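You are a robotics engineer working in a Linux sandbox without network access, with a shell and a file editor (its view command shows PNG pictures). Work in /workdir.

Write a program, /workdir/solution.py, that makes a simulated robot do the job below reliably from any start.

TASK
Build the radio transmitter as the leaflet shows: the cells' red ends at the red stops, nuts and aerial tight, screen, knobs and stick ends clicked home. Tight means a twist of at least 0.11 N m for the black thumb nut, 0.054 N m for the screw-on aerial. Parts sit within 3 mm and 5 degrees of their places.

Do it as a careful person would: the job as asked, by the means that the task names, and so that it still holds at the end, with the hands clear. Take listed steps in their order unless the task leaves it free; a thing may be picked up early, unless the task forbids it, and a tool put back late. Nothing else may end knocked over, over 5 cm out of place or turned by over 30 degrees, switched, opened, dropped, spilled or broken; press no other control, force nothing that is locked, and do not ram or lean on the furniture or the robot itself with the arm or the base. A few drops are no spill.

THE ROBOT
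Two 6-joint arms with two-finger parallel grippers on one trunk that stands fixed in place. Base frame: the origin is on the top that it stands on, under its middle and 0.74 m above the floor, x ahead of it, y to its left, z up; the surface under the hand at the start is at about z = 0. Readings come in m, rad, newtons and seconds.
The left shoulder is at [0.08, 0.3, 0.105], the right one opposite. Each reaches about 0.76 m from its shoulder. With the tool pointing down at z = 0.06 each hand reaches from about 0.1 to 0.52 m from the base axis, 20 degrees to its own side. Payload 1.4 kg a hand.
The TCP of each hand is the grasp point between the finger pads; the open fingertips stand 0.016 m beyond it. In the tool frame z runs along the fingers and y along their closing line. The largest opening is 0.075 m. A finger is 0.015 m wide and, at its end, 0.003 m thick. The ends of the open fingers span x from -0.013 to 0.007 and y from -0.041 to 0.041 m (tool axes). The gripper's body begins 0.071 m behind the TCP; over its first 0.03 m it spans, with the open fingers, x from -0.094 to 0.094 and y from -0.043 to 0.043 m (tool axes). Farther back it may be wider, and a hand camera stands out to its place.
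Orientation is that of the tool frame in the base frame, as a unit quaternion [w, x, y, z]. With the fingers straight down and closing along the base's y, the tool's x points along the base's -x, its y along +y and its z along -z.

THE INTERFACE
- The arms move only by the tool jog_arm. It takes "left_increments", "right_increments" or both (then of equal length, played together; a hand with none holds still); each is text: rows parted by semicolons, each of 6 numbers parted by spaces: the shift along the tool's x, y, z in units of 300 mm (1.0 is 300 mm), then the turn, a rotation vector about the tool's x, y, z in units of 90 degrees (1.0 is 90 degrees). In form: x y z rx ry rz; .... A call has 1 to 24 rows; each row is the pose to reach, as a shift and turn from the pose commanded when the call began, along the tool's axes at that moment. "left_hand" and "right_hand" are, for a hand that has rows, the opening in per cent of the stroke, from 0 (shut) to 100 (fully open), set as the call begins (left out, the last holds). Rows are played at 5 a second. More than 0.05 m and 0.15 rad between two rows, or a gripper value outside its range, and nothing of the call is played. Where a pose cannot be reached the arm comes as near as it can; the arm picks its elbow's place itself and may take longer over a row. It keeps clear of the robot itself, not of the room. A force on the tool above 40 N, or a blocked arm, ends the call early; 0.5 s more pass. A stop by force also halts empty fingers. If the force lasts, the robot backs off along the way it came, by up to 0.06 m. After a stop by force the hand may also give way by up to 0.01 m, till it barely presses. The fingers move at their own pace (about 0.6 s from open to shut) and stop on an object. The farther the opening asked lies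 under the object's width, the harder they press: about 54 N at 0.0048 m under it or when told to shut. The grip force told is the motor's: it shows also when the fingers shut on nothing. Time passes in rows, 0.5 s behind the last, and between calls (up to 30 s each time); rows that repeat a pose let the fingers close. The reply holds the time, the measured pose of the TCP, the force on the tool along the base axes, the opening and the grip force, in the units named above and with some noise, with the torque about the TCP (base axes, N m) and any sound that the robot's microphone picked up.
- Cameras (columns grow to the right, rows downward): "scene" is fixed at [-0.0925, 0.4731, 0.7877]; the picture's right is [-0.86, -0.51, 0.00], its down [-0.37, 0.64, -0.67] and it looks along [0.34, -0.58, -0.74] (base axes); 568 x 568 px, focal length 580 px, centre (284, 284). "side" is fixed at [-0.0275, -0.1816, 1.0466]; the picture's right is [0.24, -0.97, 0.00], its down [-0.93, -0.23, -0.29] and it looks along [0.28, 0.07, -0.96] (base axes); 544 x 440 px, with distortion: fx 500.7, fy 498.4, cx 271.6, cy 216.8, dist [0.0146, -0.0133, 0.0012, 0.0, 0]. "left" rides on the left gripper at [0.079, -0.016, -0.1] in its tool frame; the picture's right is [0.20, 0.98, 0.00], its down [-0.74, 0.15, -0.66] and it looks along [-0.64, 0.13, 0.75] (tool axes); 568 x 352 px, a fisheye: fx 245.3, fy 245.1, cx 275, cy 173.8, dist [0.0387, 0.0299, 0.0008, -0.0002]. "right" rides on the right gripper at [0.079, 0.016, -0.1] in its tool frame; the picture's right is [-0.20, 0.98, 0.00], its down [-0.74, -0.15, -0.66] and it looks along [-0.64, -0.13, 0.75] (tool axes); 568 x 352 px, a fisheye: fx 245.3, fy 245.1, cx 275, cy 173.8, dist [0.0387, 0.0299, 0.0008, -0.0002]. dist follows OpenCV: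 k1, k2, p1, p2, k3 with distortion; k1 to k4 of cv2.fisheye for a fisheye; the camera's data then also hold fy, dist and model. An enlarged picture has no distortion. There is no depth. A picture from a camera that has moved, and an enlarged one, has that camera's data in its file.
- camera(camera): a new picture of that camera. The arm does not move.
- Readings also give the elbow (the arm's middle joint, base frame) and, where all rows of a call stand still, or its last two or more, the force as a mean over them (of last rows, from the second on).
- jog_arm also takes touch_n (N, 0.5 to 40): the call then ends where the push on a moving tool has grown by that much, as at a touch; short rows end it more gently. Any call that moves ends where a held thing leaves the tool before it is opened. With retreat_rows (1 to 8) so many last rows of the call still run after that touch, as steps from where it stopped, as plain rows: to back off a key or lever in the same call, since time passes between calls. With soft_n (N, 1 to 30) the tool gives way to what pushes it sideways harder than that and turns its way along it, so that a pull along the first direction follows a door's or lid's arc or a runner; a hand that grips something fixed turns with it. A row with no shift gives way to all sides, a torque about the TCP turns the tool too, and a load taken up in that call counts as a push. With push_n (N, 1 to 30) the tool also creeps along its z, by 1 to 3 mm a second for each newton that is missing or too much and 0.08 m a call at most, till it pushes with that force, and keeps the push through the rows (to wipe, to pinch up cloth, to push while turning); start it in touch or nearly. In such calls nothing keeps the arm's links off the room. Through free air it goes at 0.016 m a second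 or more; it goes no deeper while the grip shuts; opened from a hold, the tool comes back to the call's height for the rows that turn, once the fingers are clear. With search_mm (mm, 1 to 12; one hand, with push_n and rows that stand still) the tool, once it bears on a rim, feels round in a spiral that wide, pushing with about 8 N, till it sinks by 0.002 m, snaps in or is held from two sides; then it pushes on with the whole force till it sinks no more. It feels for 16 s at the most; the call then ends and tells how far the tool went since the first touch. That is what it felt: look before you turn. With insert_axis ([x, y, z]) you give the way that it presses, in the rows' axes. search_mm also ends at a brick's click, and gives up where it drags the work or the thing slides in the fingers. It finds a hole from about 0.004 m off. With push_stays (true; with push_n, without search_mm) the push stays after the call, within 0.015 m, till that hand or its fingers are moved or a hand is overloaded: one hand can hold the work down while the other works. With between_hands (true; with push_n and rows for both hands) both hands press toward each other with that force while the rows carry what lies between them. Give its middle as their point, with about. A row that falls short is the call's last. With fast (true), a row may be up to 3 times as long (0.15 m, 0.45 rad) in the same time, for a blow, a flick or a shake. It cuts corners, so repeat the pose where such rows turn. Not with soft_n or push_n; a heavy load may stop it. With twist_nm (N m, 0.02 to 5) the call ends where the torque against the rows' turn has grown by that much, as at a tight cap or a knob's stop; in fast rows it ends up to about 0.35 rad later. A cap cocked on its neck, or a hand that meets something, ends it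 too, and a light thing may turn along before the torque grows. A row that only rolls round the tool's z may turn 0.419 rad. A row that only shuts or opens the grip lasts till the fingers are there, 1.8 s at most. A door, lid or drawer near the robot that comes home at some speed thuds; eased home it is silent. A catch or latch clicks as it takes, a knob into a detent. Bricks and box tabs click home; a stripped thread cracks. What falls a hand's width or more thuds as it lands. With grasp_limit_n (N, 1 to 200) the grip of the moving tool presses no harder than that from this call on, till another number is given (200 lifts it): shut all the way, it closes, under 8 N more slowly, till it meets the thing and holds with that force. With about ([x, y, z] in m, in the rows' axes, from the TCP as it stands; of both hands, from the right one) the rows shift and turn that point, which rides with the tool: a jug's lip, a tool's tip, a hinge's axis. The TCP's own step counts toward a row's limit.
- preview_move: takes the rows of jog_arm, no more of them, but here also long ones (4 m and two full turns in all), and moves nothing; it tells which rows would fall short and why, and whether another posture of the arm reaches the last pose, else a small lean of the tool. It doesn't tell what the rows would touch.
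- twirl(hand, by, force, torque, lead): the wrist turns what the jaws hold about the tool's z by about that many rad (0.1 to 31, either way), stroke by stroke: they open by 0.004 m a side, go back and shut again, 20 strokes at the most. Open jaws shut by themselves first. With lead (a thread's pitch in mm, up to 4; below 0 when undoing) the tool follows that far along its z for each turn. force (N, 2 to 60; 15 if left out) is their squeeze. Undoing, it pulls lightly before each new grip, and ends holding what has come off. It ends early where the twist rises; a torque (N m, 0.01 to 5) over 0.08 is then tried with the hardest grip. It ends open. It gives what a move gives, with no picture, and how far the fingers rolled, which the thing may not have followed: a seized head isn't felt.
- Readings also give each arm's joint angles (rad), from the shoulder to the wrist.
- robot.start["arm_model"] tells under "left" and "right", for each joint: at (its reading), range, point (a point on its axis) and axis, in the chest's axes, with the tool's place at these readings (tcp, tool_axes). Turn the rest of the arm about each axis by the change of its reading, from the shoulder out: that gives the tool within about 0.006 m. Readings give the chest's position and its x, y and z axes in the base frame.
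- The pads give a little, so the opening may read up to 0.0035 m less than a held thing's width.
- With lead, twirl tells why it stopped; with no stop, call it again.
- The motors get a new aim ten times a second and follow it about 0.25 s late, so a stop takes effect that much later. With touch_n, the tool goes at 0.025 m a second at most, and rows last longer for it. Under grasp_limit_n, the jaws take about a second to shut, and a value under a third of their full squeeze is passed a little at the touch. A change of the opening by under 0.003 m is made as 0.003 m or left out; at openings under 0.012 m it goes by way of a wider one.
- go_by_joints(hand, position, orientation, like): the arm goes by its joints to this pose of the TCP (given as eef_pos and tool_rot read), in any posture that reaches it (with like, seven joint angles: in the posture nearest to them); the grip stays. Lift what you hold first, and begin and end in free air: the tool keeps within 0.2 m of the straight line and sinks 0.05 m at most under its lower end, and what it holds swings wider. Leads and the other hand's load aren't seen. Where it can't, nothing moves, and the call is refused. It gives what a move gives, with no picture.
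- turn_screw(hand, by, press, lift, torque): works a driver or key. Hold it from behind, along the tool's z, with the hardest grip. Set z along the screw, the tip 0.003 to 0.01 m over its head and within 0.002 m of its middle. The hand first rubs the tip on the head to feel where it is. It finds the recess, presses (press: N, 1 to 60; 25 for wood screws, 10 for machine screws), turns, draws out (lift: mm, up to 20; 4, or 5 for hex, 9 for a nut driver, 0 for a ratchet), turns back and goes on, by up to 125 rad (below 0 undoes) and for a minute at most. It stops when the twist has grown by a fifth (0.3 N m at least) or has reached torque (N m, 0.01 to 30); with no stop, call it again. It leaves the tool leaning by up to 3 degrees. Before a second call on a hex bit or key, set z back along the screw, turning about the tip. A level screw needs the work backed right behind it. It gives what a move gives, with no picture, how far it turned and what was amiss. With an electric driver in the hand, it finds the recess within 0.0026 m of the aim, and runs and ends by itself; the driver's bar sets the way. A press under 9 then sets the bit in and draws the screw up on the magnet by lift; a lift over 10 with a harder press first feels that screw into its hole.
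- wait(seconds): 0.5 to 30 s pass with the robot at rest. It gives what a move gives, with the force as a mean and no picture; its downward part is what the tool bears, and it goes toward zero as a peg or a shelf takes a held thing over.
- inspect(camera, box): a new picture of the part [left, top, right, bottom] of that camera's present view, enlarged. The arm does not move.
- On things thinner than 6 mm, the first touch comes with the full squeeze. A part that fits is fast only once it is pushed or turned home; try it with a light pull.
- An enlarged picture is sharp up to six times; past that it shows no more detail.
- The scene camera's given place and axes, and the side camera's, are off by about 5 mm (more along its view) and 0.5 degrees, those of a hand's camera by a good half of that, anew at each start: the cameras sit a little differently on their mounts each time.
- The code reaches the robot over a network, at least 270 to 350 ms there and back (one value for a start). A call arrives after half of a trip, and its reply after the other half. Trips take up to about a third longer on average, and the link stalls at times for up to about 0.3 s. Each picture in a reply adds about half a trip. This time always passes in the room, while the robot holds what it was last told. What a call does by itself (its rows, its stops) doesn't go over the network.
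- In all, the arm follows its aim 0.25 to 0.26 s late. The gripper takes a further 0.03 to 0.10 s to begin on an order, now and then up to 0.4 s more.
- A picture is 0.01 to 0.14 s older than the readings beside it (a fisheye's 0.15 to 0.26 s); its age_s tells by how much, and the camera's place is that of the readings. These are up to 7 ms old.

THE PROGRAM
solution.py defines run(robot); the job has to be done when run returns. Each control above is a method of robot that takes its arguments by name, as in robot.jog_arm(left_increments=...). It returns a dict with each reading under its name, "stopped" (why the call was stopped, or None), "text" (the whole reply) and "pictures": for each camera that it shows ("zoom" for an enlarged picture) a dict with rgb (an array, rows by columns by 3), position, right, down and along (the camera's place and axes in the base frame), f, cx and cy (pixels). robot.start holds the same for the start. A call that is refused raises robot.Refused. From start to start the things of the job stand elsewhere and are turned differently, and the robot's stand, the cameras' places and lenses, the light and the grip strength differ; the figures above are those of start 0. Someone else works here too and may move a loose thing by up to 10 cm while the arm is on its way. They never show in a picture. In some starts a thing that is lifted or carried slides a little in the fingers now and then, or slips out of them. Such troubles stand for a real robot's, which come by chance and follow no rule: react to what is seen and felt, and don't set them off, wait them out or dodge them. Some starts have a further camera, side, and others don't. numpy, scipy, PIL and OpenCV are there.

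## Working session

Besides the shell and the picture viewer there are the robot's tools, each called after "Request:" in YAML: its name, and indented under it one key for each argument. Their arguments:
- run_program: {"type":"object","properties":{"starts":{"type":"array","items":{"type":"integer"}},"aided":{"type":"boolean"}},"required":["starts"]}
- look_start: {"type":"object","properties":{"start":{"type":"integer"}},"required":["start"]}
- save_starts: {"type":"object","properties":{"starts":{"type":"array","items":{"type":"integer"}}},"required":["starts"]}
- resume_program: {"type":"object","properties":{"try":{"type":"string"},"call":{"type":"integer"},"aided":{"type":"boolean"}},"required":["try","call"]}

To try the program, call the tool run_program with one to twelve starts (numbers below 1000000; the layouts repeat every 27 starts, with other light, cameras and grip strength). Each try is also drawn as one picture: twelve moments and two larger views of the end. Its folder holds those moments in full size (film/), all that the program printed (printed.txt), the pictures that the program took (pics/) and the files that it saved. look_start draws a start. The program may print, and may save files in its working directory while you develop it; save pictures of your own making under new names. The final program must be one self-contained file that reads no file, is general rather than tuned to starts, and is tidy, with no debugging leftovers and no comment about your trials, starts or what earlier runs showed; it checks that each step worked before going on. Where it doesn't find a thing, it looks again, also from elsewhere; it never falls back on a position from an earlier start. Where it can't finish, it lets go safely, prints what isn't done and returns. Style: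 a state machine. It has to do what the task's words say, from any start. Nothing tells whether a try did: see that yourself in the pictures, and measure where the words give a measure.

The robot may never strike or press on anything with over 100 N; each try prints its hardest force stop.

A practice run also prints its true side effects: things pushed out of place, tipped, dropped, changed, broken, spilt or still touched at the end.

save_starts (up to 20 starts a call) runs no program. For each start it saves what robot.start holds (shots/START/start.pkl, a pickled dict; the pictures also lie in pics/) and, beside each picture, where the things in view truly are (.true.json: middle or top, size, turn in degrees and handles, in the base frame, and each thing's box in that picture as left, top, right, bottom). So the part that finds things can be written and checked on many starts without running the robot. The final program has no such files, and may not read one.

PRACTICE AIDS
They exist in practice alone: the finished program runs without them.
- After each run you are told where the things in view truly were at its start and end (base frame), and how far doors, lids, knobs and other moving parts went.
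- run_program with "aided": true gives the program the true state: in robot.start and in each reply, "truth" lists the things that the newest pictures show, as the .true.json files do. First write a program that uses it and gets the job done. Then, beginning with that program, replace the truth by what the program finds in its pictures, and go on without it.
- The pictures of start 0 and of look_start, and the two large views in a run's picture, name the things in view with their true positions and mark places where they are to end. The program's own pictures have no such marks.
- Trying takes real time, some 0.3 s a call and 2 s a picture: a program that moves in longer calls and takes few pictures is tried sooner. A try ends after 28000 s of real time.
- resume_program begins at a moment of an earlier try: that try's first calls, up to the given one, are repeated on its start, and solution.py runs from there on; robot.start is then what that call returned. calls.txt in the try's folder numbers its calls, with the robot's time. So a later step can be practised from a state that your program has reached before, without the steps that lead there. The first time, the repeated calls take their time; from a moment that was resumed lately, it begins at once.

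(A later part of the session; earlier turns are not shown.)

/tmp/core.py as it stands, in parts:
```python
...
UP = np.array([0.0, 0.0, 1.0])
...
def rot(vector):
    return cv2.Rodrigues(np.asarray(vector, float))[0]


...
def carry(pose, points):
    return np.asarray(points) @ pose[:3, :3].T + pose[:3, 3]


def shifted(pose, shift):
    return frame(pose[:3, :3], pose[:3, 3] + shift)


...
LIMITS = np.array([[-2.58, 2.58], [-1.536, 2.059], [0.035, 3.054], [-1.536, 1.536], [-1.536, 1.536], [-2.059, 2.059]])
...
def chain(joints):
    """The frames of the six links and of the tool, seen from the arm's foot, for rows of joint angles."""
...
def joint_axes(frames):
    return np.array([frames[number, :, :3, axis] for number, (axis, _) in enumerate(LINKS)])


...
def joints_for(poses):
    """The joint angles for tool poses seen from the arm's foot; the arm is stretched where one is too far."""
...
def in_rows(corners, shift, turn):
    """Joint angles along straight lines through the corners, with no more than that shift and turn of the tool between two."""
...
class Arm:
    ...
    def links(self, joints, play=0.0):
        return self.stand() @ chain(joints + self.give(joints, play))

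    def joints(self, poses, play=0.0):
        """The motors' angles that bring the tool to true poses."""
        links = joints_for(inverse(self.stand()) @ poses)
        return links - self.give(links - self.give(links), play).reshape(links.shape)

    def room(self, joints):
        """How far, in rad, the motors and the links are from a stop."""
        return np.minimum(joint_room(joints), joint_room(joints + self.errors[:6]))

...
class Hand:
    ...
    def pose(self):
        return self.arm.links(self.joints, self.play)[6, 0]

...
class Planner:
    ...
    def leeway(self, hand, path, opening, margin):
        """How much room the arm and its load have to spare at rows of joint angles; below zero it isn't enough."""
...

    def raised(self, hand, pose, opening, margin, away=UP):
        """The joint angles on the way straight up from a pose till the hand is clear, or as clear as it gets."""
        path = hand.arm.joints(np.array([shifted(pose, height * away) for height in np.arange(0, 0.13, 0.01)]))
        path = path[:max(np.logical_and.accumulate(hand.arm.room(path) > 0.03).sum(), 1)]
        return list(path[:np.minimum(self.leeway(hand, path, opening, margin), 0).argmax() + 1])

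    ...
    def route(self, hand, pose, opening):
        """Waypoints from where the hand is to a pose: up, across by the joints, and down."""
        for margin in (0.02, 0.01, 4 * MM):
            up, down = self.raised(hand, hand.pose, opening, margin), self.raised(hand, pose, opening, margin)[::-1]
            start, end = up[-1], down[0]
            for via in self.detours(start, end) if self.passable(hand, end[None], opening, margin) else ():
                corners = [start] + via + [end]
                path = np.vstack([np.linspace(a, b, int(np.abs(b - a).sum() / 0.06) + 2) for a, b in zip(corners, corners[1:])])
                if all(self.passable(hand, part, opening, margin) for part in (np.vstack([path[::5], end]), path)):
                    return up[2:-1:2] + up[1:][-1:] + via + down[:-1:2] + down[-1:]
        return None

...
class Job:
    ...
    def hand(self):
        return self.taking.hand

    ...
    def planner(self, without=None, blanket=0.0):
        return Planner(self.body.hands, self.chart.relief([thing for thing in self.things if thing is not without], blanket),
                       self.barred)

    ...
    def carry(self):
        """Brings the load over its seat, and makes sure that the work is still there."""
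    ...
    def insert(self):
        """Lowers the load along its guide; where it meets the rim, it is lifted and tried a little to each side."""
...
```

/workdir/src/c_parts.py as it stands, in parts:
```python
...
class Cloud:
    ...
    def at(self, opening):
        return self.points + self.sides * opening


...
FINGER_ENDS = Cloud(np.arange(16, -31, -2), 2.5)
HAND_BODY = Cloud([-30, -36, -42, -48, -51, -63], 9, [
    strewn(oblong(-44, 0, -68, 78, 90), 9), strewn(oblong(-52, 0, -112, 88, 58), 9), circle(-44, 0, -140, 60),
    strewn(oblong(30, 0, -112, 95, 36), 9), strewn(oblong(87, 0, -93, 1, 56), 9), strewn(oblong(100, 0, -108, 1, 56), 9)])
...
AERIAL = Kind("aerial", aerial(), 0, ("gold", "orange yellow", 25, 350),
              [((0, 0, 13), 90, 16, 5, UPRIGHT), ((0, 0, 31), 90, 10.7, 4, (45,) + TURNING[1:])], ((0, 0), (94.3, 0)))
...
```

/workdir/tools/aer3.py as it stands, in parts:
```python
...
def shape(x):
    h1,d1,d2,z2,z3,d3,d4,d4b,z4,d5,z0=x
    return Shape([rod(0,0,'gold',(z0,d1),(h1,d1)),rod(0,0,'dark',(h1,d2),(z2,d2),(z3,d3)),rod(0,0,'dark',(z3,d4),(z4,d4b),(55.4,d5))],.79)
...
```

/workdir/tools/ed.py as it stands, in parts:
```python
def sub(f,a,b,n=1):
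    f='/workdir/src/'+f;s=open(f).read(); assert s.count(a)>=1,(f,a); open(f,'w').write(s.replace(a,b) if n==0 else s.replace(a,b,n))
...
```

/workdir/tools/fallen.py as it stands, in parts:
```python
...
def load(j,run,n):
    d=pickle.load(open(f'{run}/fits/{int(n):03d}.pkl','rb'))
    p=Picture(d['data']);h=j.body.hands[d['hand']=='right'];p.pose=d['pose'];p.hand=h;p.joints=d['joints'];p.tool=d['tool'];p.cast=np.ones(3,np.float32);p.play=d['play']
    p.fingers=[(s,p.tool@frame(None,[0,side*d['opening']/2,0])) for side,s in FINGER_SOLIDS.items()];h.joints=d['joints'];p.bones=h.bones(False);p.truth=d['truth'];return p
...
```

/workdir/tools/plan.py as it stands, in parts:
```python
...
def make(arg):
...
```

```bash
cd /workdir; cat src/g_hand.py
```

```text
# ---------------------------------------------------------------- moving and looking with a hand

class Slip(Exception):
    """The load has left the fingers."""


class Hand:
    """One arm with its gripper and camera. All poses here are true ones, not the motors' readings."""

    def __init__(self, body, name, side):
        self.body, self.name, self.side = body, name, side
        self.origin = np.array([0.06, 0.3 * side, 0.105])
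        self.joints, self.aim, self.sag, self.play = None, None, np.zeros(6), 0.0
        self.load, self.in_hand, self.anchor, self.grip = None, None, None, None
        self.cast = np.ones(3, np.float32)
        self.read(body.reply)
        self.lens = Picture(body.reply["pictures"][name])
        self.arm = Arm(self.origin, inverse(self.reading) @ self.lens.pose)

    def read(self, reply):
        w, x, y, z = reply[self.name + "_tool_rot"]
        self.reading = frame(Rotation.from_quat([x, y, z, w]).as_matrix(), reply[self.name + "_eef_pos"])
        self.opening = reply[self.name + "_opening"]
        self.swing_to(joints_for(shifted(self.reading, -self.origin)))

    def swing_to(self, joints):
        if self.joints is not None:
            self.play = float(np.clip(self.play + self.joints[0] - joints[0], -PLAY, PLAY))
        self.joints = joints

    @property
    def foot(self):
        return self.arm.stand()[:3, 3]

    @property
    def pose(self):
        return self.arm.links(self.joints, self.play)[6, 0]

    @property
    def eye(self):
        return self.pose @ self.arm.camera()

    def fingers(self):
        """The fingers as things that hide others."""
        pose = self.pose
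        return [(solids, pose @ frame(None, [0, side * self.opening / 2, 0])) for side, solids in FINGER_SOLIDS.items()]

    def bones(self, whole=True):
        """Points along the middle of the arm up to its elbow, or of the whole arm and its hand."""
        frames = self.arm.links(self.joints)[:, 0]
        shoulder, elbow, wrist = frames[1:4, :3, 3]
        corners = [shoulder * [1, 1, 0.4], shoulder, elbow]
        if whole:
            corners += [carry(frames[2], [FOREARM[0], 0, 0.06]), wrist, carry(frames[3], [-WRIST_MOTOR, 0, WRIST]),
                        *carry(frames[6], np.array([[-44, 0, -150], [55, 0, -105], [-50, 0, -70], [-20, 0, -30]]) * MM)]
        return np.vstack([np.linspace(start, end, 6) for start, end in zip(corners, corners[1:])])

    def joints_to(self, pose):
        joints = self.arm.joints(pose, self.play)
        swing = joints[0] - self.joints[0]
        return joints if abs(swing) < 0.04 * DEG else self.arm.joints(pose, -math.copysign(PLAY, swing))

    def take_aim(self):
        """Tells the motors to stay where they are, so that their aim is known again."""
        if self.aim is None:
            self.aim, reply = self.joints, self.body.reply
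            with contextlib.suppress(self.body.robot.Refused):
                self.body.call("go_by_joints", hand=self.name, position=reply[self.name + "_eef_pos"],
                               orientation=reply[self.name + "_tool_rot"], like=reply[self.name + "_joint angles"])

    def rows(self, start, joints):
        """The text of the rows that lead from one posture through the others."""
        steps = inverse(chain(start)[6, 0]) @ chain(joints)[6]
        numbers = np.c_[steps[:, :3, 3] / 0.3, rotvec(steps[:, :3, :3]) / (np.pi / 2)]
        return {self.name + "_increments": ";".join(" ".join(f"{n:.6f}" for n in row) for row in numbers)}

    def reaches(self, pose):
        """Whether the robot's controller lets the hand take that pose, with a little to spare."""
        self.take_aim()
        spare = 1.5 * MM * (unit((self.foot - pose[:3, 3]) * [1, 1, 0]) - UP)
        rows = self.rows(self.aim, np.linspace(self.aim, self.joints_to(shifted(pose, spare)), 5)[1:])
        return "no clear posture" not in self.body.robot.preview_move(**rows)["text"]

    def send(self, aims, opening=None, **options):
        """Plays rows of aims for the motors, and tells why they were stopped, if they were."""
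        self.take_aim()
        if opening is not None:
            options[self.name + "_hand"] = float(np.clip(100 * opening / STROKE, 0, 100))
        aims = in_rows([self.aim, *aims], 0.049, 0.42 if options.get("fast") else 0.147)
        for first in range(0, len(aims), 24):
            rows = np.array(aims[first:first + 24])
            reply = self.body.call("jog_arm", **self.rows(self.aim, rows), **options)
            stopped = reply["stopped"] or "out of reach" * ("out of reach" in reply["text"])
            self.aim = None if stopped else rows[-1]
            if self.load and self.opening < self.grip.least - 6 * MM:
                raise Slip
            if stopped:
                return stopped
        return None

    def aims_for(self, path, force=0.0):
        """The motors' aims that take the joints along a path while the tool bears down with a force, in N."""
        earlier = np.vstack([[self.joints] * 4, path])[:len(path)]
        if len(path) > 4:
            self.swing_to(earlier[-1])
        return list(path + lead_for(path - earlier) - self.sag + strain_for(path, -force * UP))

    def follow(self, path, opening=None, rest=0, free=True):
        """Takes the joints along a path; in free air it also learns how far they sag."""
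        self.take_aim()
        aims = self.aims_for(path)
        stopped = self.send(aims + aims[-1:] * rest, opening)
        if free and not stopped:
            miss = self.joints - path[-1]
            self.sag = self.sag + 0.12 * np.clip(miss, -2 * TRAIL, 2 * TRAIL)
            if np.abs(miss).max() > 1.5 * DEG:
                self.aim = None
        return stopped

    def stroke(self, path, opening, force=0.0, **options):
        """Opens or shuts the fingers, then takes the joints along a path."""
        self.take_aim()
        return self.send([self.aim] + self.aims_for(path, force), opening, **options)

    def travel(self, waypoints, opening=None):
        """Goes by the joints through the waypoints, and tells whether it got to the last."""
        stopped = self.follow(np.array(in_rows([self.joints, *waypoints], 0.043, 0.135)), opening, 1)
        return not stopped and np.abs(self.joints - waypoints[-1]).max() < 4 * DEG

    def glide(self, pose, stride=0.02, free=True):
        """Goes straight toward the pose, and gives the step that is left to it."""
        start = self.pose
        step = gap(pose, start)
        count = int(max(norm(step[:3]) / stride, norm(step[3:]) / 0.1)) + 1
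        path = [self.arm.joints(nudged(start, step * share), self.play) for share in np.arange(1, count) / count]
        self.follow(np.array(path + [self.joints_to(pose)]), rest=count > 1, free=free)
        return gap(pose, self.pose)

    def settle(self, pose, within=0.5 * MM, tries=4, free=True):
        """Takes up what the soft joints have left of the way to the pose."""
        step = gap(pose, self.pose)
        for _ in range(tries):
            square = norm(step[3:]) < 0.5 * DEG
            if norm(step[:3] * [1, 1, 0.6]) < within and square:
                break
            self.glide(shifted(self.pose, step[:3]) if square else pose, free=free)
            step = gap(pose, self.pose)
        return step

    def press(self, force, rows=3):
        """Bears down on what is under the tool with that force, in N; with none it just stands there."""
        self.take_aim()
        aim = self.joints - self.sag + strain_for(self.joints, -force * UP)
        return self.send([*np.linspace(self.aim, aim, rows + 1)[1:], aim])

    def set_opening(self, opening, rows=2, **options):
        self.take_aim()
        return self.send([self.aim] * rows, opening, **options)

    def picture(self, points, margin=0.0):
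        """A picture enlarged to the points and a margin in m round them."""
        self.lens.pose = self.eye
        points = np.atleast_2d(points)
        pixels = np.clip(self.lens.project(points), 0, self.lens.size)
        margin *= self.lens.focal[0] / norm(points.mean(0) - self.lens.pose[:3, 3])
        side = np.clip(np.ptp(pixels, axis=0).max() + 2 * margin, 64, 300)
        corner = np.clip((pixels.min(0) + pixels.max(0) - side) / 2, 0, self.lens.size - side)
        box = [int(n) for n in (*corner, *(corner + side))]
        data = self.body.robot.inspect(camera=self.name, box=box)["pictures"]["zoom"]
        picture = Picture(data)
        picture.pose, picture.hand, picture.joints, picture.play = self.eye, self, self.joints, self.play
        picture.tool, picture.fingers, picture.cast = self.pose, self.fingers(), self.cast
        picture.bones = np.vstack([self.bones(False), self.body.other(self).bones()])
        return picture


class Body:
    """The robot's two hands, its last reply, and how many clicks it has heard."""

    def __init__(self, robot):
        self.robot, self.reply, self.clicks = robot, robot.start, 0
        self.hands = [Hand(self, "left", 1), Hand(self, "right", -1)]

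    def call(self, control, **arguments):
        self.reply = getattr(self.robot, control)(**arguments)
        heard = self.reply["text"].partition("heard:")[2]
        self.clicks += "snap" in heard or "click" in heard
        for hand in self.hands:
            hand.read(self.reply)
        return self.reply

    def overview(self, camera):
        """A picture from one of the fixed cameras."""
        picture = Picture(self.robot.camera(camera=camera)["pictures"][camera])
        picture.hand, picture.joints, picture.fingers, picture.cast = None, None, [], np.ones(3, np.float32)
        picture.bones = np.vstack([hand.bones() for hand in self.hands])
        return picture

    def other(self, hand):
        return self.hands[1 - self.hands.index(hand)]
```

```bash
cd /workdir; cat tools/plan.py; ls runs/031_start281/ck | tail -3; sed -n 150,200p src/z_dev.py; grep -n "AERIAL" src/c_parts.py
```

```text
"""plan.py layout|checkpoint ... : walks through the steps with the planner alone"""
import sys,os,pickle,time,types
sys.path.insert(0,'/tmp');sys.path.insert(0,'/workdir/tools')
from core import *
from layouts import truth
np.set_printoptions(precision=2,suppress=True,linewidth=200)
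NAMED={k.name:k for k in list(globals().values()) if isinstance(k,Kind)}
Hand.reaches=lambda s,p:True
def make(arg):
    n=int(arg) if arg.isdigit() else int(arg.split('start')[1].split('/')[0])%27
    j=Job(types.SimpleNamespace(start=pickle.load(open(f'/workdir/shots/{n}/start.pkl','rb'))));c=j.chart
    for h in j.body.hands: h.joints=np.array([.1*h.side,-.1,1.6,1.4,0,0])
    if not arg.isdigit():
        ck=pickle.load(open(arg,'rb'))
        for h,a in zip(j.body.hands,ck['arms']): h.arm.mount,h.arm.errors=a[:2]
        c=j.chart=j.blank_chart()
        j.things+=[Thing(NAMED[a],b,d) for a,b,d,_ in ck['things']];j.steps[:]=[STEPS[i] for i in ck['steps']];j.seated.update({STEPS[s]:j.things[t] for s,t in ck['seated'].items()})
        c.bare,c.explained=(np.unpackbits(x)[:c.x.size].reshape(c.x.shape)>0 for x in ck['chart'][:2]);c.wall=ck['chart'][2];c.update(j.things);return j
    T=j.things
    for t in truth(n):
        m=t['name'];k=[v for w,v in(('back',BACK),('face',FACE),('board',BOARD),('screen',SCREEN),('cell',CELL),('toggle',TOGGLE),('module',MODULE),('red',RED_GIMBAL),('blue',BLUE_GIMBAL),('nut',NUT),('knob',KNOB),('stick end',STICK_END)) if w in m][0]
        T.append(Thing(k,frame(rot_z(t['yaw']*DEG)@rot_y(np.pi/2),t['centre']) if k is CELL else frame(rot_z(t['yaw']*DEG),t['centre'][:2]+[0])@k.stances[k is STICK_END],.004))
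    rng=np.random.default_rng(n);WALL=min([t.middle[1]-.11 for t in T]+[-.43]);FOOT=max([t.middle[0]+t.kind.size*.4+.02 for t in T if abs(t.middle[1])<.2]+[.5])
    for k in KINDS:
        while k is not TRAY and sum(t.kind is k for t in T)<k.count:
            p=rng.uniform([.1,WALL+.08],[.46,.1]);t=Thing(k,frame(rot_z(rng.uniform(0,7)),[*p,0])@k.stances[k in(STICK_END,AERIAL)],.004)
            if all(norm(t.middle-o.middle)>.03+(o.kind.size+k.size)*.45 for o in T) and .12<norm(p-[.06,-.3])<.5: T.append(t)
    c.bare=(c.y>WALL)&(c.x>-.05)&(c.x<.72)&~((c.x>FOOT)&(abs(c.y)<.17));c.update(T);return j
def walk(j,verbose=False):
    out,hops,slow=[],0,0
    for step in list(j.steps):
        if not j.loose(step.kind): out.append('MISSING '+step.kind.name);j.steps.pop(0);continue
        j.thing=t=min(j.loose(step.kind),key=lambda t:norm(t.middle-j.back.middle));at=t.middle;trail=[]
        for hop in range(6):
            t0=time.process_time();P=j.planner(t);goals=j.goals(P);a,b=P.transfer(t,goals);slow=max(slow,time.process_time()-t0)
            if a is None: out.append('%s@%s %s here%d seat%s'%(step.kind.name,t.middle[:2],'NOWAY' if goals else 'NOSEAT',len(P.stances(t.kind,t.kind.grips,t.rested,LIFT)),j.seat[:2,3]));break
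            trail.append('%s%d%s(%.1f,%.1f)'%(a.hand.name[0],a.grip.lean,'r'*a.grip.rough,a.cost,b.cost))
            if b in goals.values(): break
            t.pose=b.part;hops+=1
        else: out.append('LOOP %s %s'%(step.kind.name,trail))
        if verbose or (a and max(a.cost,b.cost)>2): out.append('%s@%s %s'%(step.kind.name,at[:2],' '.join(trail)))
        t.pose=j.seat;j.seated[j.steps.pop(0)]=t
    return 'hops %d slow %.1f'%(hops,slow),out
if __name__=='__main__':
    for arg in sys.argv[1:]:
        if arg!='-v': r=walk(make(arg),'-v' in sys.argv);print(arg.split('/')[-3:][0],r[0],*r[1],sep=' | ',flush=True)
0898.pkl
0920.pkl
0992.pkl
def _checkpoint(j):
    os.makedirs('ck', exist_ok=True); cal = j.sight.calibration
    pickle.dump(dict(reading=[h.reading for h in j.body.hands], arms=[(h.arm.mount, h.arm.errors, h.play, h.lens.data) for h in j.body.hands], sightings=[cal.sightings[a] for a in cal.arms], spots=cal.spots, doubt=cal.doubt,
        things=[(t.kind.name, t.pose, t.doubt, t.spot) for t in j.things], steps=[STEPS.index(s) for s in j.steps], seated={STEPS.index(s): j.things.index(t) for s, t in j.seated.items()},
        casts=[h.cast for h in j.body.hands], chart=(np.packbits(j.chart.bare), np.packbits(j.chart.explained), j.chart.wall)), open('ck/%04d.pkl' % DEV['calls'], 'wb'))
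def _resume(j):
    ck = pickle.load(open(DEV['ck'], 'rb')); cal = j.sight.calibration; kinds = {k.name: k for k in globals().values() if isinstance(k, Kind)}
    for h, (mount, errors, play, lens), s, cast in zip(j.body.hands, ck['arms'], ck['sightings'], ck['casts']):
        h.arm.mount, h.arm.errors, h.play, h.lens = mount, errors, play, Picture(lens); cal.sightings[h.arm] = s; h.cast[:] = cast
    cal.spots, cal.doubt = ck['spots'], ck['doubt']
    for name, pose, doubt, spot in ck['things']:
        j.things.append(Thing(kinds[name], pose, doubt)); j.things[-1].spot = spot
    j.steps[:] = [STEPS[i] for i in ck['steps']]; j.seated.update({STEPS[s]: j.things[t] for s, t in ck['seated'].items()})
    c = j.chart = j.blank_chart(); c.bare, c.explained = (np.unpackbits(x)[:c.x.size].reshape(c.x.shape) > 0 for x in ck['chart'][:2]); c.wall = ck['chart'][2]; c.update(j.things)
    DEV['calls'] = int(os.path.basename(DEV['ck'])[:4])
    return j.choose
if os.path.exists('/workdir/resume.txt'):
    DEV['ck'] = open('/workdir/resume.txt').read().strip(); DEV['first'] = _resume
DEV['drops'] = []
@_wrap(Job, 'study_seat')
def _(old, self):
    if self.step.kind.name in DEV['drops']:
        DEV['drops'].remove(self.step.kind.name); h = self.hand
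        h.glide(shifted(h.pose, self.back.pose[:3, :3] @ np.array([-np.sign(self.step.seat[0, 3] + 1e-6) * 14, -16, 6]) * MM))
        note('DELIBERATE DROP'); h.set_opening(h.opening + 0.012); h.set_opening(0, 4)
    return old(self)
_final = run
def run(robot):
    if os.path.exists('/workdir/drops.txt') and robot.start.get('truth'):
        for places, kinds in eval(open('/workdir/drops.txt').read()):
            if all(min(norm(np.array(t['centre'][:2]) - p) for t in robot.start['truth'] if 'shell' in t['name']) < .004 for p in places): DEV['drops'] = kinds
    note('cwd', os.getcwd(), DEV['drops'])
    if 'ck' in DEV:
        for h, a in zip(('left', 'right'), pickle.load(open(DEV['ck'], 'rb'))['arms']):
            if h not in robot.start.setdefault('pictures', {}): robot.start['pictures'][h] = robot.camera(camera=h)['pictures'][h]
    try: _final(_Robot(robot))
    except Exception:
        note(traceback.format_exc()); print(traceback.format_exc()[-600:])
    _flush(); note('end real %.0f cpu %.0f' % (time.time() - DEV['t0'], time.process_time()))
257:AERIAL = Kind("aerial", aerial(), 0, ("gold", "orange yellow", 25, 350),
260:KINDS = (BACK, FACE, BOARD, RED_GIMBAL, BLUE_GIMBAL, MODULE, CELL, SCREEN, TOGGLE, KNOB, AERIAL, TRAY, NUT, STICK_END)
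284:         Step(AERIAL, (0, 52, 41), 7.5, MODULE_STEP, twist=0.12)]
```

```bash
cd /workdir; export OMP_NUM_THREADS=1 OPENBLAS_NUM_THREADS=1; cat src/[a-y]_*.py > /tmp/core.py; sed -n 250,262p src/c_parts.py; grep -n -A14 "^def aerial" src/c_parts.py; sed -n 60,140p src/f_world.py; cat > /tmp/t1.py <<'E'
import sys; sys.path.insert(0,'/workdir/tools')
from plan import *
f='/workdir/runs/031_start281/ck/0992.pkl'
j=make(f); ck=pickle.load(open(f,'rb'))
for h,r,a in zip(j.body.hands,ck['reading'],ck['arms']):
    h.reading=r; h.joints=joints_for(shifted(r,-h.origin)); h.play=a[2]
h=j.body.hands[1]; h.opening=0.023
aer=[t for t in j.things if t.kind is AERIAL][0]
print('aerial',aer.pose[:3,3],carry(aer.pose,aer.shape.corners)[:,2].max(),'tool',h.pose[:3,3],h.pose[:3,2],h.joints)
P=j.planner(blanket=j.OVERHEAD)
folded=np.array([-.7,-.2,1.65,1.25,0,0])
for margin in (.02,.01,.004):
    print(margin,len(P.raised(h,h.pose,h.opening,margin)),P.leeway(h,h.arm.joints(np.array([shifted(h.pose,z*UP) for z in np.arange(0,.13,.01)])),h.opening,margin)*1e3)
print(h.arm.room(h.arm.joints(np.array([shifted(h.pose,z*UP) for z in np.arange(0,.13,.01)]))))
way=P.route(h,h.arm.links(folded)[6,0],h.opening);print(way)
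path=np.array(in_rows([h.joints,*way],.043,.135))
print(P.leeway(h,path,h.opening,.02)*1e3)
pts=carry(aer.pose,aer.shape.points)
for q in np.linspace(h.joints,way[0],40)[:16]:
    T=h.arm.links(q)[6,0]; body=carry(T,np.vstack([HAND_BODY.at(h.opening),FINGER_ENDS.at(h.opening)]))
    print(T[:3,3]*1e3, cKDTree(pts).query(body)[0].min()*1e3, body[:,2].min()*1e3)
E
python /tmp/t1.py
```

```text
              [((0, 0, 19), 90, 22, 4, EVERY_WAY), ((0, 0, 19), 0, 34, 4, EVERY_WAY)], ANY_SIDE)
RED_GIMBAL = Kind("red gimbal", gimbal("red"), 4, ("red", "red", 150, 1800), [((0, 0, 21), 90, 42, 5, EVERY_WAY)], ANY_SIDE[:2])
BLUE_GIMBAL = Kind("blue gimbal", gimbal("blue"), 4, ("dark", "dark grey light blue", 700, 7000),
                   [((0, 0, 21), 90, 42, 5, EVERY_WAY)], ANY_SIDE[:2])
NUT = Kind("thumb nut", nut(), 0, ("dark", "dark", 130, 1600), [((0, 0, 13.5), 90, 21.8, 5.5, EVERY_WAY)], LYING, 2)
KNOB = Kind("knob", knob(), 0, ("yellow", "yellow orange", 100, 700), [((0, 0, 8), 90, 17.9, 5, EVERY_WAY)], LYING, 2)
STICK_END = Kind("stick end", stick_end(), 0, ("silver", "light grey", 50, 700), [((0, 0, 15.5), 90, 13.5, 5, EVERY_WAY)], LYING, 2)
AERIAL = Kind("aerial", aerial(), 0, ("gold", "orange yellow", 25, 350),
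              [((0, 0, 13), 90, 16, 5, UPRIGHT), ((0, 0, 31), 90, 10.7, 4, (45,) + TURNING[1:])], ((0, 0), (94.3, 0)))
TRAY = Kind("cell tray", cell_tray(), 2, ("white", "light", 1500, 9000))
KINDS = (BACK, FACE, BOARD, RED_GIMBAL, BLUE_GIMBAL, MODULE, CELL, SCREEN, TOGGLE, KNOB, AERIAL, TRAY, NUT, STICK_END)


144:def aerial():
145-    return [rod(0, 0, "gold", (0, 15.85), (9.05, 15.85)), rod(0, 0, "dark", (9.05, 16), (18.8, 16), (20.1, 12.3)),
146-            rod(0, 0, "dark", (20.1, 11), (52.7, 10), (56, 6)), Mark(circle(0, 0, 0, 7.6), "dark")]
147-
148-
149-def cell_tray():
150-    return [block(0, 0, 0, 4, 63, 82, "white")] + [
151-        block(x, y + dy, 4, 12, 8, 2, "white", lines=False) for x in (-20, 20) for y in (-24, 24) for dy in (-10.3, 10.3)]
152-
153-
154-class Grip:
155-    """A way to hold a part: the tool's pose in the part's frame and the width between the pads.
156-
157-    In a rough grip the part may turn between the pads, down to its least width.
158-    """
        """How high the lowest of the points is over one of the maps."""
        cells = np.rint((points[..., :2] - self.CORNER) / (MM * round(self.CELLS[0] / len(heights)))).astype(int)
        cells = np.clip(cells, 0, np.array(heights.shape) - 1)
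        return (points[..., 2] - heights[cells[..., 0], cells[..., 1]]).min(-1)


def opened(mask, radius):
    return cv2.morphologyEx(mask.astype(np.uint8), cv2.MORPH_OPEN, disc(max(radius, 1))) > 0


def widened(mask, radius):
    return cv2.dilate(mask.astype(np.uint8), disc(radius)) > 0


class Chart:
    """What is known of the table and the room round it, in cells of 4 mm."""

    PITCH, UNSEEN, FRONT = 4 * MM, 70 * MM, 0.47

    def __init__(self, feet, wall):
        self.post, self.plates = np.zeros((2,) + Relief.CELLS, np.float32)
        Relief.draw(self.post, circle(0, 0, 65, 108))
        Relief.draw(self.post, oblong(-150, 0, 1000, 350, 60))
        for x, y, _ in np.array(feet) / MM:
            Relief.draw(self.plates, oblong(x, y, 57, 73, 201, 6))
            Relief.draw(self.plates, circle(x, y, 150, 84))
        self.fixed = (self.post + self.plates)[::4, ::4] > 0
        self.x, self.y = np.indices(self.fixed.shape) * self.PITCH + Relief.CORNER[:, None, None]
        self.points = np.stack([self.x, self.y, 0 * self.x], 2)
        reach = np.min([norm(self.points[..., :2] - foot[:2]) for foot in feet], 0)
        self.bench = (self.x > 0) & (self.y < 0.63) & (reach < 0.58) & ~self.fixed
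        self.bare, self.explained, self.wall = np.zeros_like(self.fixed), np.zeros_like(self.fixed), wall
        self.update([])

    def cell(self, point):
        return tuple(np.clip(np.rint((point[:2] - Relief.CORNER) / self.PITCH), 0, np.array(self.x.shape) - 1).astype(int))

    def add(self, picture, table, shown):
        """Notes where a picture shows the table, and gives the cells of which it shows the whole surroundings."""
        pixels = picture.project(self.points)
        inside = picture.holds(pixels) & (unit(picture.pose[:3, 3] - self.points)[..., 2] > 0.4)
        u, v = np.moveaxis(np.clip(np.rint(pixels), 0, picture.size - 1).astype(int), 2, 0)
        self.bare |= opened(inside & table[v, u], 2)
        return ~widened(~(inside & shown[v, u] | self.fixed), 6)

    def around(self, point, radius):
        return self.bench & (norm(self.points[..., :2] - point[:2]) < radius)

    def update(self, things):
        """Takes what is neither bare nor explained for a foreign thing, for a wall, or for the leaflet that leans away."""
        covered = np.zeros(Relief.CELLS, np.float32)
        for thing in things:
            Relief.draw(covered, carry(thing.pose, thing.shape.corners))
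        self.explained |= covered[::4, ::4] > 0
        unknown = ~(self.bare | self.fixed | self.explained)
        wide = widened(opened(unknown, 11), 3) & unknown
        self.wall = min([self.wall, *self.y[0, self.bare.sum(0) > 25] + 0.01])
        self.walled = wide & ((self.x > self.FRONT) | (self.y < self.wall))
        self.open = self.bench & widened(~self.walled, 9)
        self.puzzling = opened(unknown & self.bench & ~self.walled & ~widened(self.explained, 2), 1)
        foot = np.maximum.accumulate(np.where(self.walled, 0, self.x), 0)
        foreign = wide | opened(unknown, 2) & ~widened(self.explained, 10)
        heights = np.where(self.walled, np.minimum(0.02 + 2.2 * (self.x - foot), 0.28), foreign * self.UNSEEN)
        heights[(self.y < self.wall) | wide & (self.x > 0.68)] = Relief.TALL
        self.room = np.maximum(np.kron(heights.astype(np.float32), np.ones((4, 4), np.float32)), self.post)

    def pare(self, point):
        """Lets the fingers brush a little closer along an arm's foot plate, for a part that lies against it."""
        near = np.kron(norm((self.points - point)[..., :2]) < 0.06, np.ones((4, 4), bool))
        self.plates = np.where(near, cv2.erode(self.plates, disc(3)), self.plates)

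    def relief(self, things, blanket=0.0):
        return Relief(np.maximum(self.room, np.float32(blanket)), self.plates, things)
aerial [ 0.36 -0.05  0.04] 0.09731761889441634 tool [ 0.36 -0.05  0.1 ] [ 0. -0. -1.] [ 0.71  0.67  1.05  1.52 -0.01 -0.28]
0.02 1 [ -36.64  -26.64  -18.4   -28.42  -39.3   -51.48  -65.94  -86.52 -108.22 -111.26 -114.22 -117.12 -119.95]
0.01 1 [ -26.64  -16.64  -18.4   -28.42  -39.3   -51.48  -65.94  -86.52 -108.22 -111.26 -114.22 -117.12 -119.95]
0.004 1 [ -20.64  -10.64  -18.4   -28.42  -39.3   -51.48  -65.94  -86.52 -108.22 -111.26 -114.22 -117.12 -119.95]
[ 0.02 -0.03 -0.07 -0.12 -0.18 -0.24 -0.31 -0.41 -0.52 -0.54 -0.55 -0.57 -0.58]
[array([-0.7 , -0.2 ,  1.65,  1.25,  0.  , -0.  ])]
[ 3.71  7.51 11.31 15.11 18.91 22.71 26.51 30.31 34.11 37.92 41.73 45.55 49.37 53.2 ]
[362.78 -48.65  96.72] 5.945196451148636 80.66537779594495
[370.16 -60.72 101.68] 0.342339104388806 85.4854445706716
[376.99 -73.06 106.58] 5.550588262955615 90.24366739094913
[383.28 -85.62 111.41] 20.160057192438213 94.93820510340166
[389.01 -98.39 116.16] 34.92071911199145 99.5672726613454
[ 394.17 -111.34  120.84] 49.62474553689837 104.12914231741597
[ 398.77 -124.44  125.45] 64.26412652331085 108.62214474869775
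[ 402.8  -137.66  129.98] 78.81552353549348 113.04467011321414
[ 406.26 -150.98  134.43] 93.24794146092965 117.39516903681144
[ 409.14 -164.37  138.8 ] 107.54366996301464 121.67215352963154
[ 411.45 -177.8   143.1 ] 121.70139432009145 125.87419783154186
[ 413.18 -191.24  147.31] 135.71716972302724 129.99993918605762
[ 414.35 -204.67  151.43] 149.56672108090996 134.04807854246206
[ 414.96 -218.06  155.47] 163.27079721185842 138.01738118599533
[ 415.01 -231.39  159.43] 176.82457373080496 141.90667729615186
[ 414.51 -244.63  163.3 ] 190.21221559386564 145.7148624332852
```

```bash
cd /workdir; sed -n 1,135p src/e_arm.py; grep -n "^def " src/a_head.py; sed -n 264,290p src/c_parts.py
```

```text
# ---------------------------------------------------------------- the arms and how far their readings are off

SHOULDER, UPPER_ARM, FOREARM, WRIST, TOOL = 0.02, 0.264, (-0.06, 0, 0.245), 0.074, (0.044, 0, 0.1664)
LINKS = ((2, (0, 0, 0)), (1, (SHOULDER, 0, 0)), (1, (0, 0, UPPER_ARM)), (1, FOREARM), (0, (0, 0, WRIST)), (2, (0, 0, 0)))
LIMITS = np.array([[-2.58, 2.58], [-1.536, 2.059], [0.035, 3.054], [-1.536, 1.536], [-1.536, 1.536], [-2.059, 2.059]])
MASSES = ((1, 1.47, (0, 0, 0.13)), (2, 1.0, (-0.05, 0, 0.12)), (3, 0.47, (0, 0, 0.05)), (4, 0.4, (0, 0, 0.02)),
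          (5, 0.7, (0.01, 0, 0.07)))
STIFFNESS = np.array([80, 80, 80, 9, 9, 9])
TRAIL = np.array([0.16, 0.36, 0.23, 0.17, 0.21, 0.25]) * DEG
PLAY, WRIST_MOTOR = 0.1 * DEG, 0.058


def chain(joints):
    """The frames of the six links and of the tool, seen from the arm's foot, for rows of joint angles."""
    joints = np.atleast_2d(joints)
    frames = np.tile(np.eye(4), (7, len(joints), 1, 1))
    for number, (axis, offset) in enumerate(LINKS):
        first, second, step = (axis + 1) % 3, (axis + 2) % 3, frames[number]
        step[:, first, first] = step[:, second, second] = np.cos(joints[:, number])
        step[:, second, first] = np.sin(joints[:, number])
        step[:, first, second] = -step[:, second, first]
        step[:, :3, 3] = offset
        if number:
            frames[number] = frames[number - 1] @ step
    frames[6] = frames[5] @ frame(None, TOOL)
    return frames


def joint_axes(frames):
    return np.array([frames[number, :, :3, axis] for number, (axis, _) in enumerate(LINKS)])


def weight_torques(frames):
    torques = np.zeros(frames.shape[1:2] + (6,))
    axes = joint_axes(frames)
    for link, mass, centre in MASSES:
        lever = frames[link, :, :3, :3] @ centre + frames[link, :, :3, 3] - frames[:link + 1, :, :3, 3]
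        moment = lever[..., 0] * axes[:link + 1, :, 1] - lever[..., 1] * axes[:link + 1, :, 0]
        torques[:, :link + 1] += 9.81 * mass * moment.T
    return torques


def joints_for(poses):
    """The joint angles for tool poses seen from the arm's foot; the arm is stretched where one is too far."""
    x, y, z = np.moveaxis(poses[..., :3, 3] - poses[..., :3, :3] @ TOOL, -1, 0)
    swing = np.arctan2(y, x)
    cos, sin = np.cos(swing)[..., None], np.sin(swing)[..., None]
    ahead, aside = cos * poses[..., 0, :3] + sin * poses[..., 1, :3], cos * poses[..., 1, :3] - sin * poses[..., 0, :3]
    pitch = np.arctan2(ahead[..., 2], poses[..., 2, 2]) % (2 * np.pi)
    out, up = np.hypot(x, y) - SHOULDER - WRIST * np.sin(pitch), z - WRIST * np.cos(pitch)
    forearm = math.hypot(FOREARM[0], FOREARM[2])
    bend = np.arccos(np.clip((out ** 2 + up ** 2 - UPPER_ARM ** 2 - forearm ** 2) / (2 * UPPER_ARM * forearm), -1, 1))
    shoulder = np.arctan2(out, up) - np.arctan2(forearm * np.sin(bend), UPPER_ARM + forearm * np.cos(bend))
    elbow = bend + math.atan2(-FOREARM[0], FOREARM[2])
    return np.stack([swing, shoulder, elbow, pitch - shoulder - elbow, -np.arcsin(np.clip(aside[..., 2], -1, 1)),
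                     np.arctan2(aside[..., 0], aside[..., 1])], -1)


def joint_room(joints):
    """How far, in rad, the arm is from a joint's stop or from being stretched."""
    return np.minimum(np.minimum(joints - LIMITS[:, 0], LIMITS[:, 1] - joints).min(-1), (joints[..., 2] - 0.45) / 2)


def lead_for(swing):
    """How far a motor's aim has to lie past its goal to make up for the friction, after so long a swing."""
    lead = 0
    for _ in range(8):
        lead = TRAIL * np.tanh(0.8 * (swing + lead) / TRAIL)
    return lead


def strain_for(joints, force):
    """How far the motors' aims have to lie past the joints for the tool to press with a force, and with no torque."""
    frames = chain(joints)
    torques = np.cross(joint_axes(frames), frames[6, :, :3, 3] - frames[:6, :, :3, 3]) @ force
    return (torques.T / STIFFNESS).reshape(np.shape(joints))


def in_rows(corners, shift, turn):
    """Joint angles along straight lines through the corners, with no more than that shift and turn of the tool between two."""
    path = []
    for start, end in zip(corners, corners[1:]):
        shares = np.linspace(0, 1, 100)
        poses = chain(start + np.outer(shares, end - start))[6]
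        turns = np.linalg.norm(np.diff(poses[:, :3, :3], axis=0), axis=(1, 2)) / 2 ** 0.5
        rows = np.r_[0, np.cumsum(np.maximum(norm(np.diff(poses[:, :3, 3], axis=0)) / shift, turns / turn) + 1e-9)]
        count = int(rows[-1]) + 1
        path += list(start + np.outer(np.interp(np.arange(1, count + 1) * rows[-1] / count, rows, shares), end - start))
    return path


class Arm:
    """Turns the motors' readings into true poses and back.

    The errors are the joints' offsets, their sag under weight, the shift and tilt of the arm's foot,
    and the shift and turn of the camera about the fingertips.
    """

    USUAL = np.r_[np.zeros(6), np.array([0, 0.06, -0.08, 0.55, 0.85, 0.1]) * DEG, 0, 0, -3 * MM, 0, -0.9 * DEG, np.zeros(6)]
    SPREAD = np.r_[np.array([0.6, 0.8, 1.5, 2.5, 2.0, 2.0, 0.01, 0.06, 0.15, 0.3, 0.4, 0.15]) * DEG,
                   np.array([10, 3, 2]) * MM, [0.4 * DEG] * 2, [0.25 * MM] * 3, [0.3 * DEG] * 3]

    def __init__(self, foot, mount):
        self.foot, self.mount, self.errors = np.array(foot), mount, self.USUAL.copy()

    def stand(self):
        return frame(rot([*self.errors[15:17], 0]), self.foot + self.errors[12:15])

    def camera(self):
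        """The camera's pose in the tool frame."""
        tips = frame(None, [0, 0, FINGERTIP])
        return nudged(tips, self.errors[17:]) @ inverse(tips) @ self.mount

    def give(self, joints, play=0.0):
        """How far the links stand from where the motors are."""
        give = self.errors[:6] + self.errors[6:12] * weight_torques(chain(joints))
        give[:, 0] += play
        return give

    def links(self, joints, play=0.0):
        return self.stand() @ chain(joints + self.give(joints, play))

    def joints(self, poses, play=0.0):
        """The motors' angles that bring the tool to true poses."""
        links = joints_for(inverse(self.stand()) @ poses)
        return links - self.give(links - self.give(links), play).reshape(links.shape)

    def room(self, joints):
        """How far, in rad, the motors and the links are from a stop."""
        return np.minimum(joint_room(joints), joint_room(joints + self.errors[:6]))

    def rates(self, joints, frames, points):
        """How points that the camera carries along shift and turn with each error."""
20:def rot(vector):
24:def rot_x(angle):
29:def rot_y(angle):
34:def rot_z(angle):
39:def rotvec(matrix):
43:def frame(turn=None, place=(0, 0, 0)):
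51:def inverse(pose):
55:def carry(pose, points):
59:def shifted(pose, shift):
63:def nudged(pose, step):
68:def gap(pose, other):
73:def both_axes(pose):
78:def norm(vectors):
82:def unit(vectors):
86:def wrap(angle):
90:def heading(vector):
94:def flat(pose):
    """A part's seat in the back shell's frame, and how high above it the part first meets its guide.

    on is the step whose part carries that guide, if the shell doesn't; push (N) or twist (N m) makes the part fast;
    short is how far above the seat the fingers have to let it go; bias is how far along the shell's y it is urged at the last.
    """

    def __init__(self, kind, place, rise, on=None, push=0, twist=0, short=0, bias=0, turn=None):
        self.kind, self.seat, self.rise = kind, frame(turn, np.array(place) * MM), rise * MM
        self.on, self.push, self.twist, self.short, self.bias = on, push, twist, short * MM, bias * MM


BOARD_STEP, MODULE_STEP = Step(BOARD, (0, -28, 13.9), 6.5), Step(MODULE, (0, 52, 4.3), 11)
FACE_STEP, FACE_BY_CELLS, RIM = Step(FACE, (0, 0, 18.2), 19, bias=-2.2), np.array([0, -70, 0]) * MM, 18 * MM
GIMBAL_STEPS = [Step(RED_GIMBAL, (-42, 14, 4.3), 9), Step(BLUE_GIMBAL, (42, 14, 4.3), 9)]
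STEPS = [BOARD_STEP, Step(SCREEN, (0, -28, 15.9), 8, BOARD_STEP, push=25),
         *(Step(CELL, (x, -55.3, 19.8), 13, short=4, turn=rot_y(90 * DEG)) for x in (-35.5, 35.5)),
         *(Step(TOGGLE, (x, 52, 4.3), 12) for x in (-60, 60)), MODULE_STEP, *GIMBAL_STEPS, FACE_STEP,
         *(Step(NUT, (x, -3, 41), 12, twist=0.2) for x in (-74.5, 74.5)),
         *(Step(KNOB, (x, -28, 41.7), 10, BOARD_STEP, push=25) for x in (-54, 54)),
         *(Step(STICK_END, (x, 14, 44), 10, gimbal, push=25) for x, gimbal in zip((-42, 42), GIMBAL_STEPS)),
         Step(AERIAL, (0, 52, 41), 7.5, MODULE_STEP, twist=0.12)]
```

```bash
cd /workdir; export OMP_NUM_THREADS=1 OPENBLAS_NUM_THREADS=1; sed -n 20,23p src/a_head.py; PYTHONPATH=tools python - <<'E'
from ed import *
sub('e_arm.py','''    def room(self, joints):
''','''    def eased(self, poses):
        """The motors' angles for rows of poses, with the tool leaning about the TCP where the wrist is near its stop."""
        poses = poses.copy()
        for _ in range(8):
            joints = self.joints(poses)
            excess = np.maximum(joints[:, 3] + max(self.errors[3], 0) - LIMITS[3, 1] + 0.05, 0)
            poses[:, :3, :3] = rot(-0.5 * excess[:, None] * joint_axes(chain(joints))[3]) @ poses[:, :3, :3]
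        return joints

    def room(self, joints):
''')
sub('h_plan.py','''    def raised(self, hand, pose, opening, margin, away=UP):
        """The joint angles on the way straight up from a pose till the hand is clear, or as clear as it gets."""
        path = hand.arm.joints(np.array([shifted(pose, height * away) for height in np.arange(0, 0.13, 0.01)]))
''','''    def raised(self, hand, pose, opening, margin, away=UP, may_lean=False):
        """The joint angles on the way straight up from a pose till the hand is clear, or as clear as it gets."""
        poses = np.array([shifted(pose, height * away) for height in np.arange(0, 0.13, 0.01)])
        path = hand.arm.eased(poses) if may_lean else hand.arm.joints(poses)
''')
sub('h_plan.py','''            up, down = self.raised(hand, hand.pose, opening, margin), self.raised(hand, pose, opening, margin)[::-1]
''','''            up, down = self.raised(hand, hand.pose, opening, margin, may_lean=True), self.raised(hand, pose, opening, margin)[::-1]
''')
E
cat src/[a-y]_*.py > /tmp/core.py; cat >> /tmp/t1.py <<'E'
print('---')
poses=np.array([shifted(h.pose,z*UP) for z in np.arange(0,.13,.01)])
q=h.arm.eased(poses); T=h.arm.links(q)[6]
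print(h.arm.room(q)); print(np.degrees(np.arccos(-T[:,2,2]))); print((T[:,:3,3]-poses[:,:3,3]).max())
print(way)
for a,b in zip([h.joints]+way,way):
  for q in np.linspace(a,b,30)[:12:3] if b is way[-1] else np.linspace(a,b,4):
    T=h.arm.links(q)[6,0]; body=carry(T,np.vstack([HAND_BODY.at(h.opening),FINGER_ENDS.at(h.opening)]))
    print(T[:3,3]*1e3, cKDTree(pts).query(body)[0].min()*1e3, body[:,2].min()*1e3)
E
python /tmp/t1.py | sed -n '/---/,$p'
```

```text
def rot(vector):
    return cv2.Rodrigues(np.asarray(vector, float))[0]

Traceback (most recent call last):
  File "/tmp/t1.py", line 15, in <module>
    way=P.route(h,h.arm.links(folded)[6,0],h.opening);print(way)
  File "/tmp/core.py", line 1455, in route
    up, down = self.raised(hand, hand.pose, opening, margin, may_lean=True), self.raised(hand, pose, opening, margin)[::-1]
               ~~~~~~~~~~~^^^^^^^^^^^^^^^^^^^^^^^^^^^^^^^^^^^^^^^^^^^^^^^^^
  File "/tmp/core.py", line 1443, in raised
    path = hand.arm.eased(poses) if may_lean else hand.arm.joints(poses)
           ~~~~~~~~~~~~~~^^^^^^^
  File "/tmp/core.py", line 842, in eased
    poses[:, :3, :3] = rot(-0.5 * excess[:, None] * joint_axes(chain(joints))[3]) @ poses[:, :3, :3]
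                       ~~~^^^^^^^^^^^^^^^^^^^^^^^^^^^^^^^^^^^^^^^^^^^^^^^^^^^^^^^
  File "/tmp/core.py", line 21, in rot
    return cv2.Rodrigues(np.asarray(vector, float))[0]
           ~~~~~~~~~~~~~^^^^^^^^^^^^^^^^^^^^^^^^^^^
cv2.error: OpenCV(4.12.0) /io/opencv/modules/calib3d/src/calibration_base.cpp:131: error: (-2:Unspecified error) in function 'void cv::Rodrigues(cv::InputArray, cv::OutputArray, cv::OutputArray)'
> Input matrix must be 1x3 or 3x1 for a rotation vector, or 3x3 for a rotation matrix:
>     '((srcSz == Size(3, 1) || srcSz == Size(1, 3)) && srccn == 1) || (srcSz == Size(1, 1) && srccn == 3) || (srcSz == Size(3, 3) && srccn == 1)'
> where
>     'srcSz' is [3 x 13]
```

```bash
cd /workdir; export OMP_NUM_THREADS=1 OPENBLAS_NUM_THREADS=1; PYTHONPATH=tools python - <<'E'
from ed import *
sub('e_arm.py','''            poses[:, :3, :3] = rot(-0.5 * excess[:, None] * joint_axes(chain(joints))[3]) @ poses[:, :3, :3]
''','''            tilts = Rotation.from_rotvec(-0.5 * excess[:, None] * joint_axes(chain(joints))[3])
            poses[:, :3, :3] = tilts.as_matrix() @ poses[:, :3, :3]
''')
E
cat src/[a-y]_*.py > /tmp/core.py; python /tmp/t1.py | sed -n '/---/,$p'
```

```text
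---
[0.05 0.05 0.05 0.05 0.05 0.05 0.05 0.08 0.12 0.08 0.05 0.05 0.05]
[ 1.17  2.68  4.23  5.8   7.4   9.03 10.67 13.35 16.46 16.89 17.42 19.15 20.88]
1.6468380457101972e-06
[array([ 0.71,  0.6 ,  1.08,  1.49, -0.01, -0.28]), array([ 0.71,  0.55,  1.08,  1.49, -0.01, -0.28]), array([-0.7 , -0.2 ,  1.65,  1.25,  0.  , -0.  ])]
[362.78 -48.65  96.72] 5.945196451148636 80.66537779594495
[362.99 -48.71 103.39] 6.397395778211434 87.09246953910318
[363.11 -48.84 110.06] 6.203557229007758 93.53018165327403
[363.12 -49.07 116.73] 8.39030786000107 99.97593156056926
[363.12 -49.07 116.73] 8.39030786000107 99.97593156056926
[363.21 -48.99 123.38] 12.333801517129233 106.46885263879419
[363.21 -48.99 130.05] 17.803261777304442 112.97752321033724
[363.12 -49.07 136.73] 23.752465253818016 119.49991636837606
[363.12 -49.07 136.73] 23.752465253818016 119.49991636837606
[ 387.97 -100.22  151.34] 54.056831331995575 133.8264710339626
[ 403.91 -153.58  164.86] 107.00467080635018 147.12670563945525
[ 410.92 -207.51  177.23] 160.42444742260818 159.34572458052142
```

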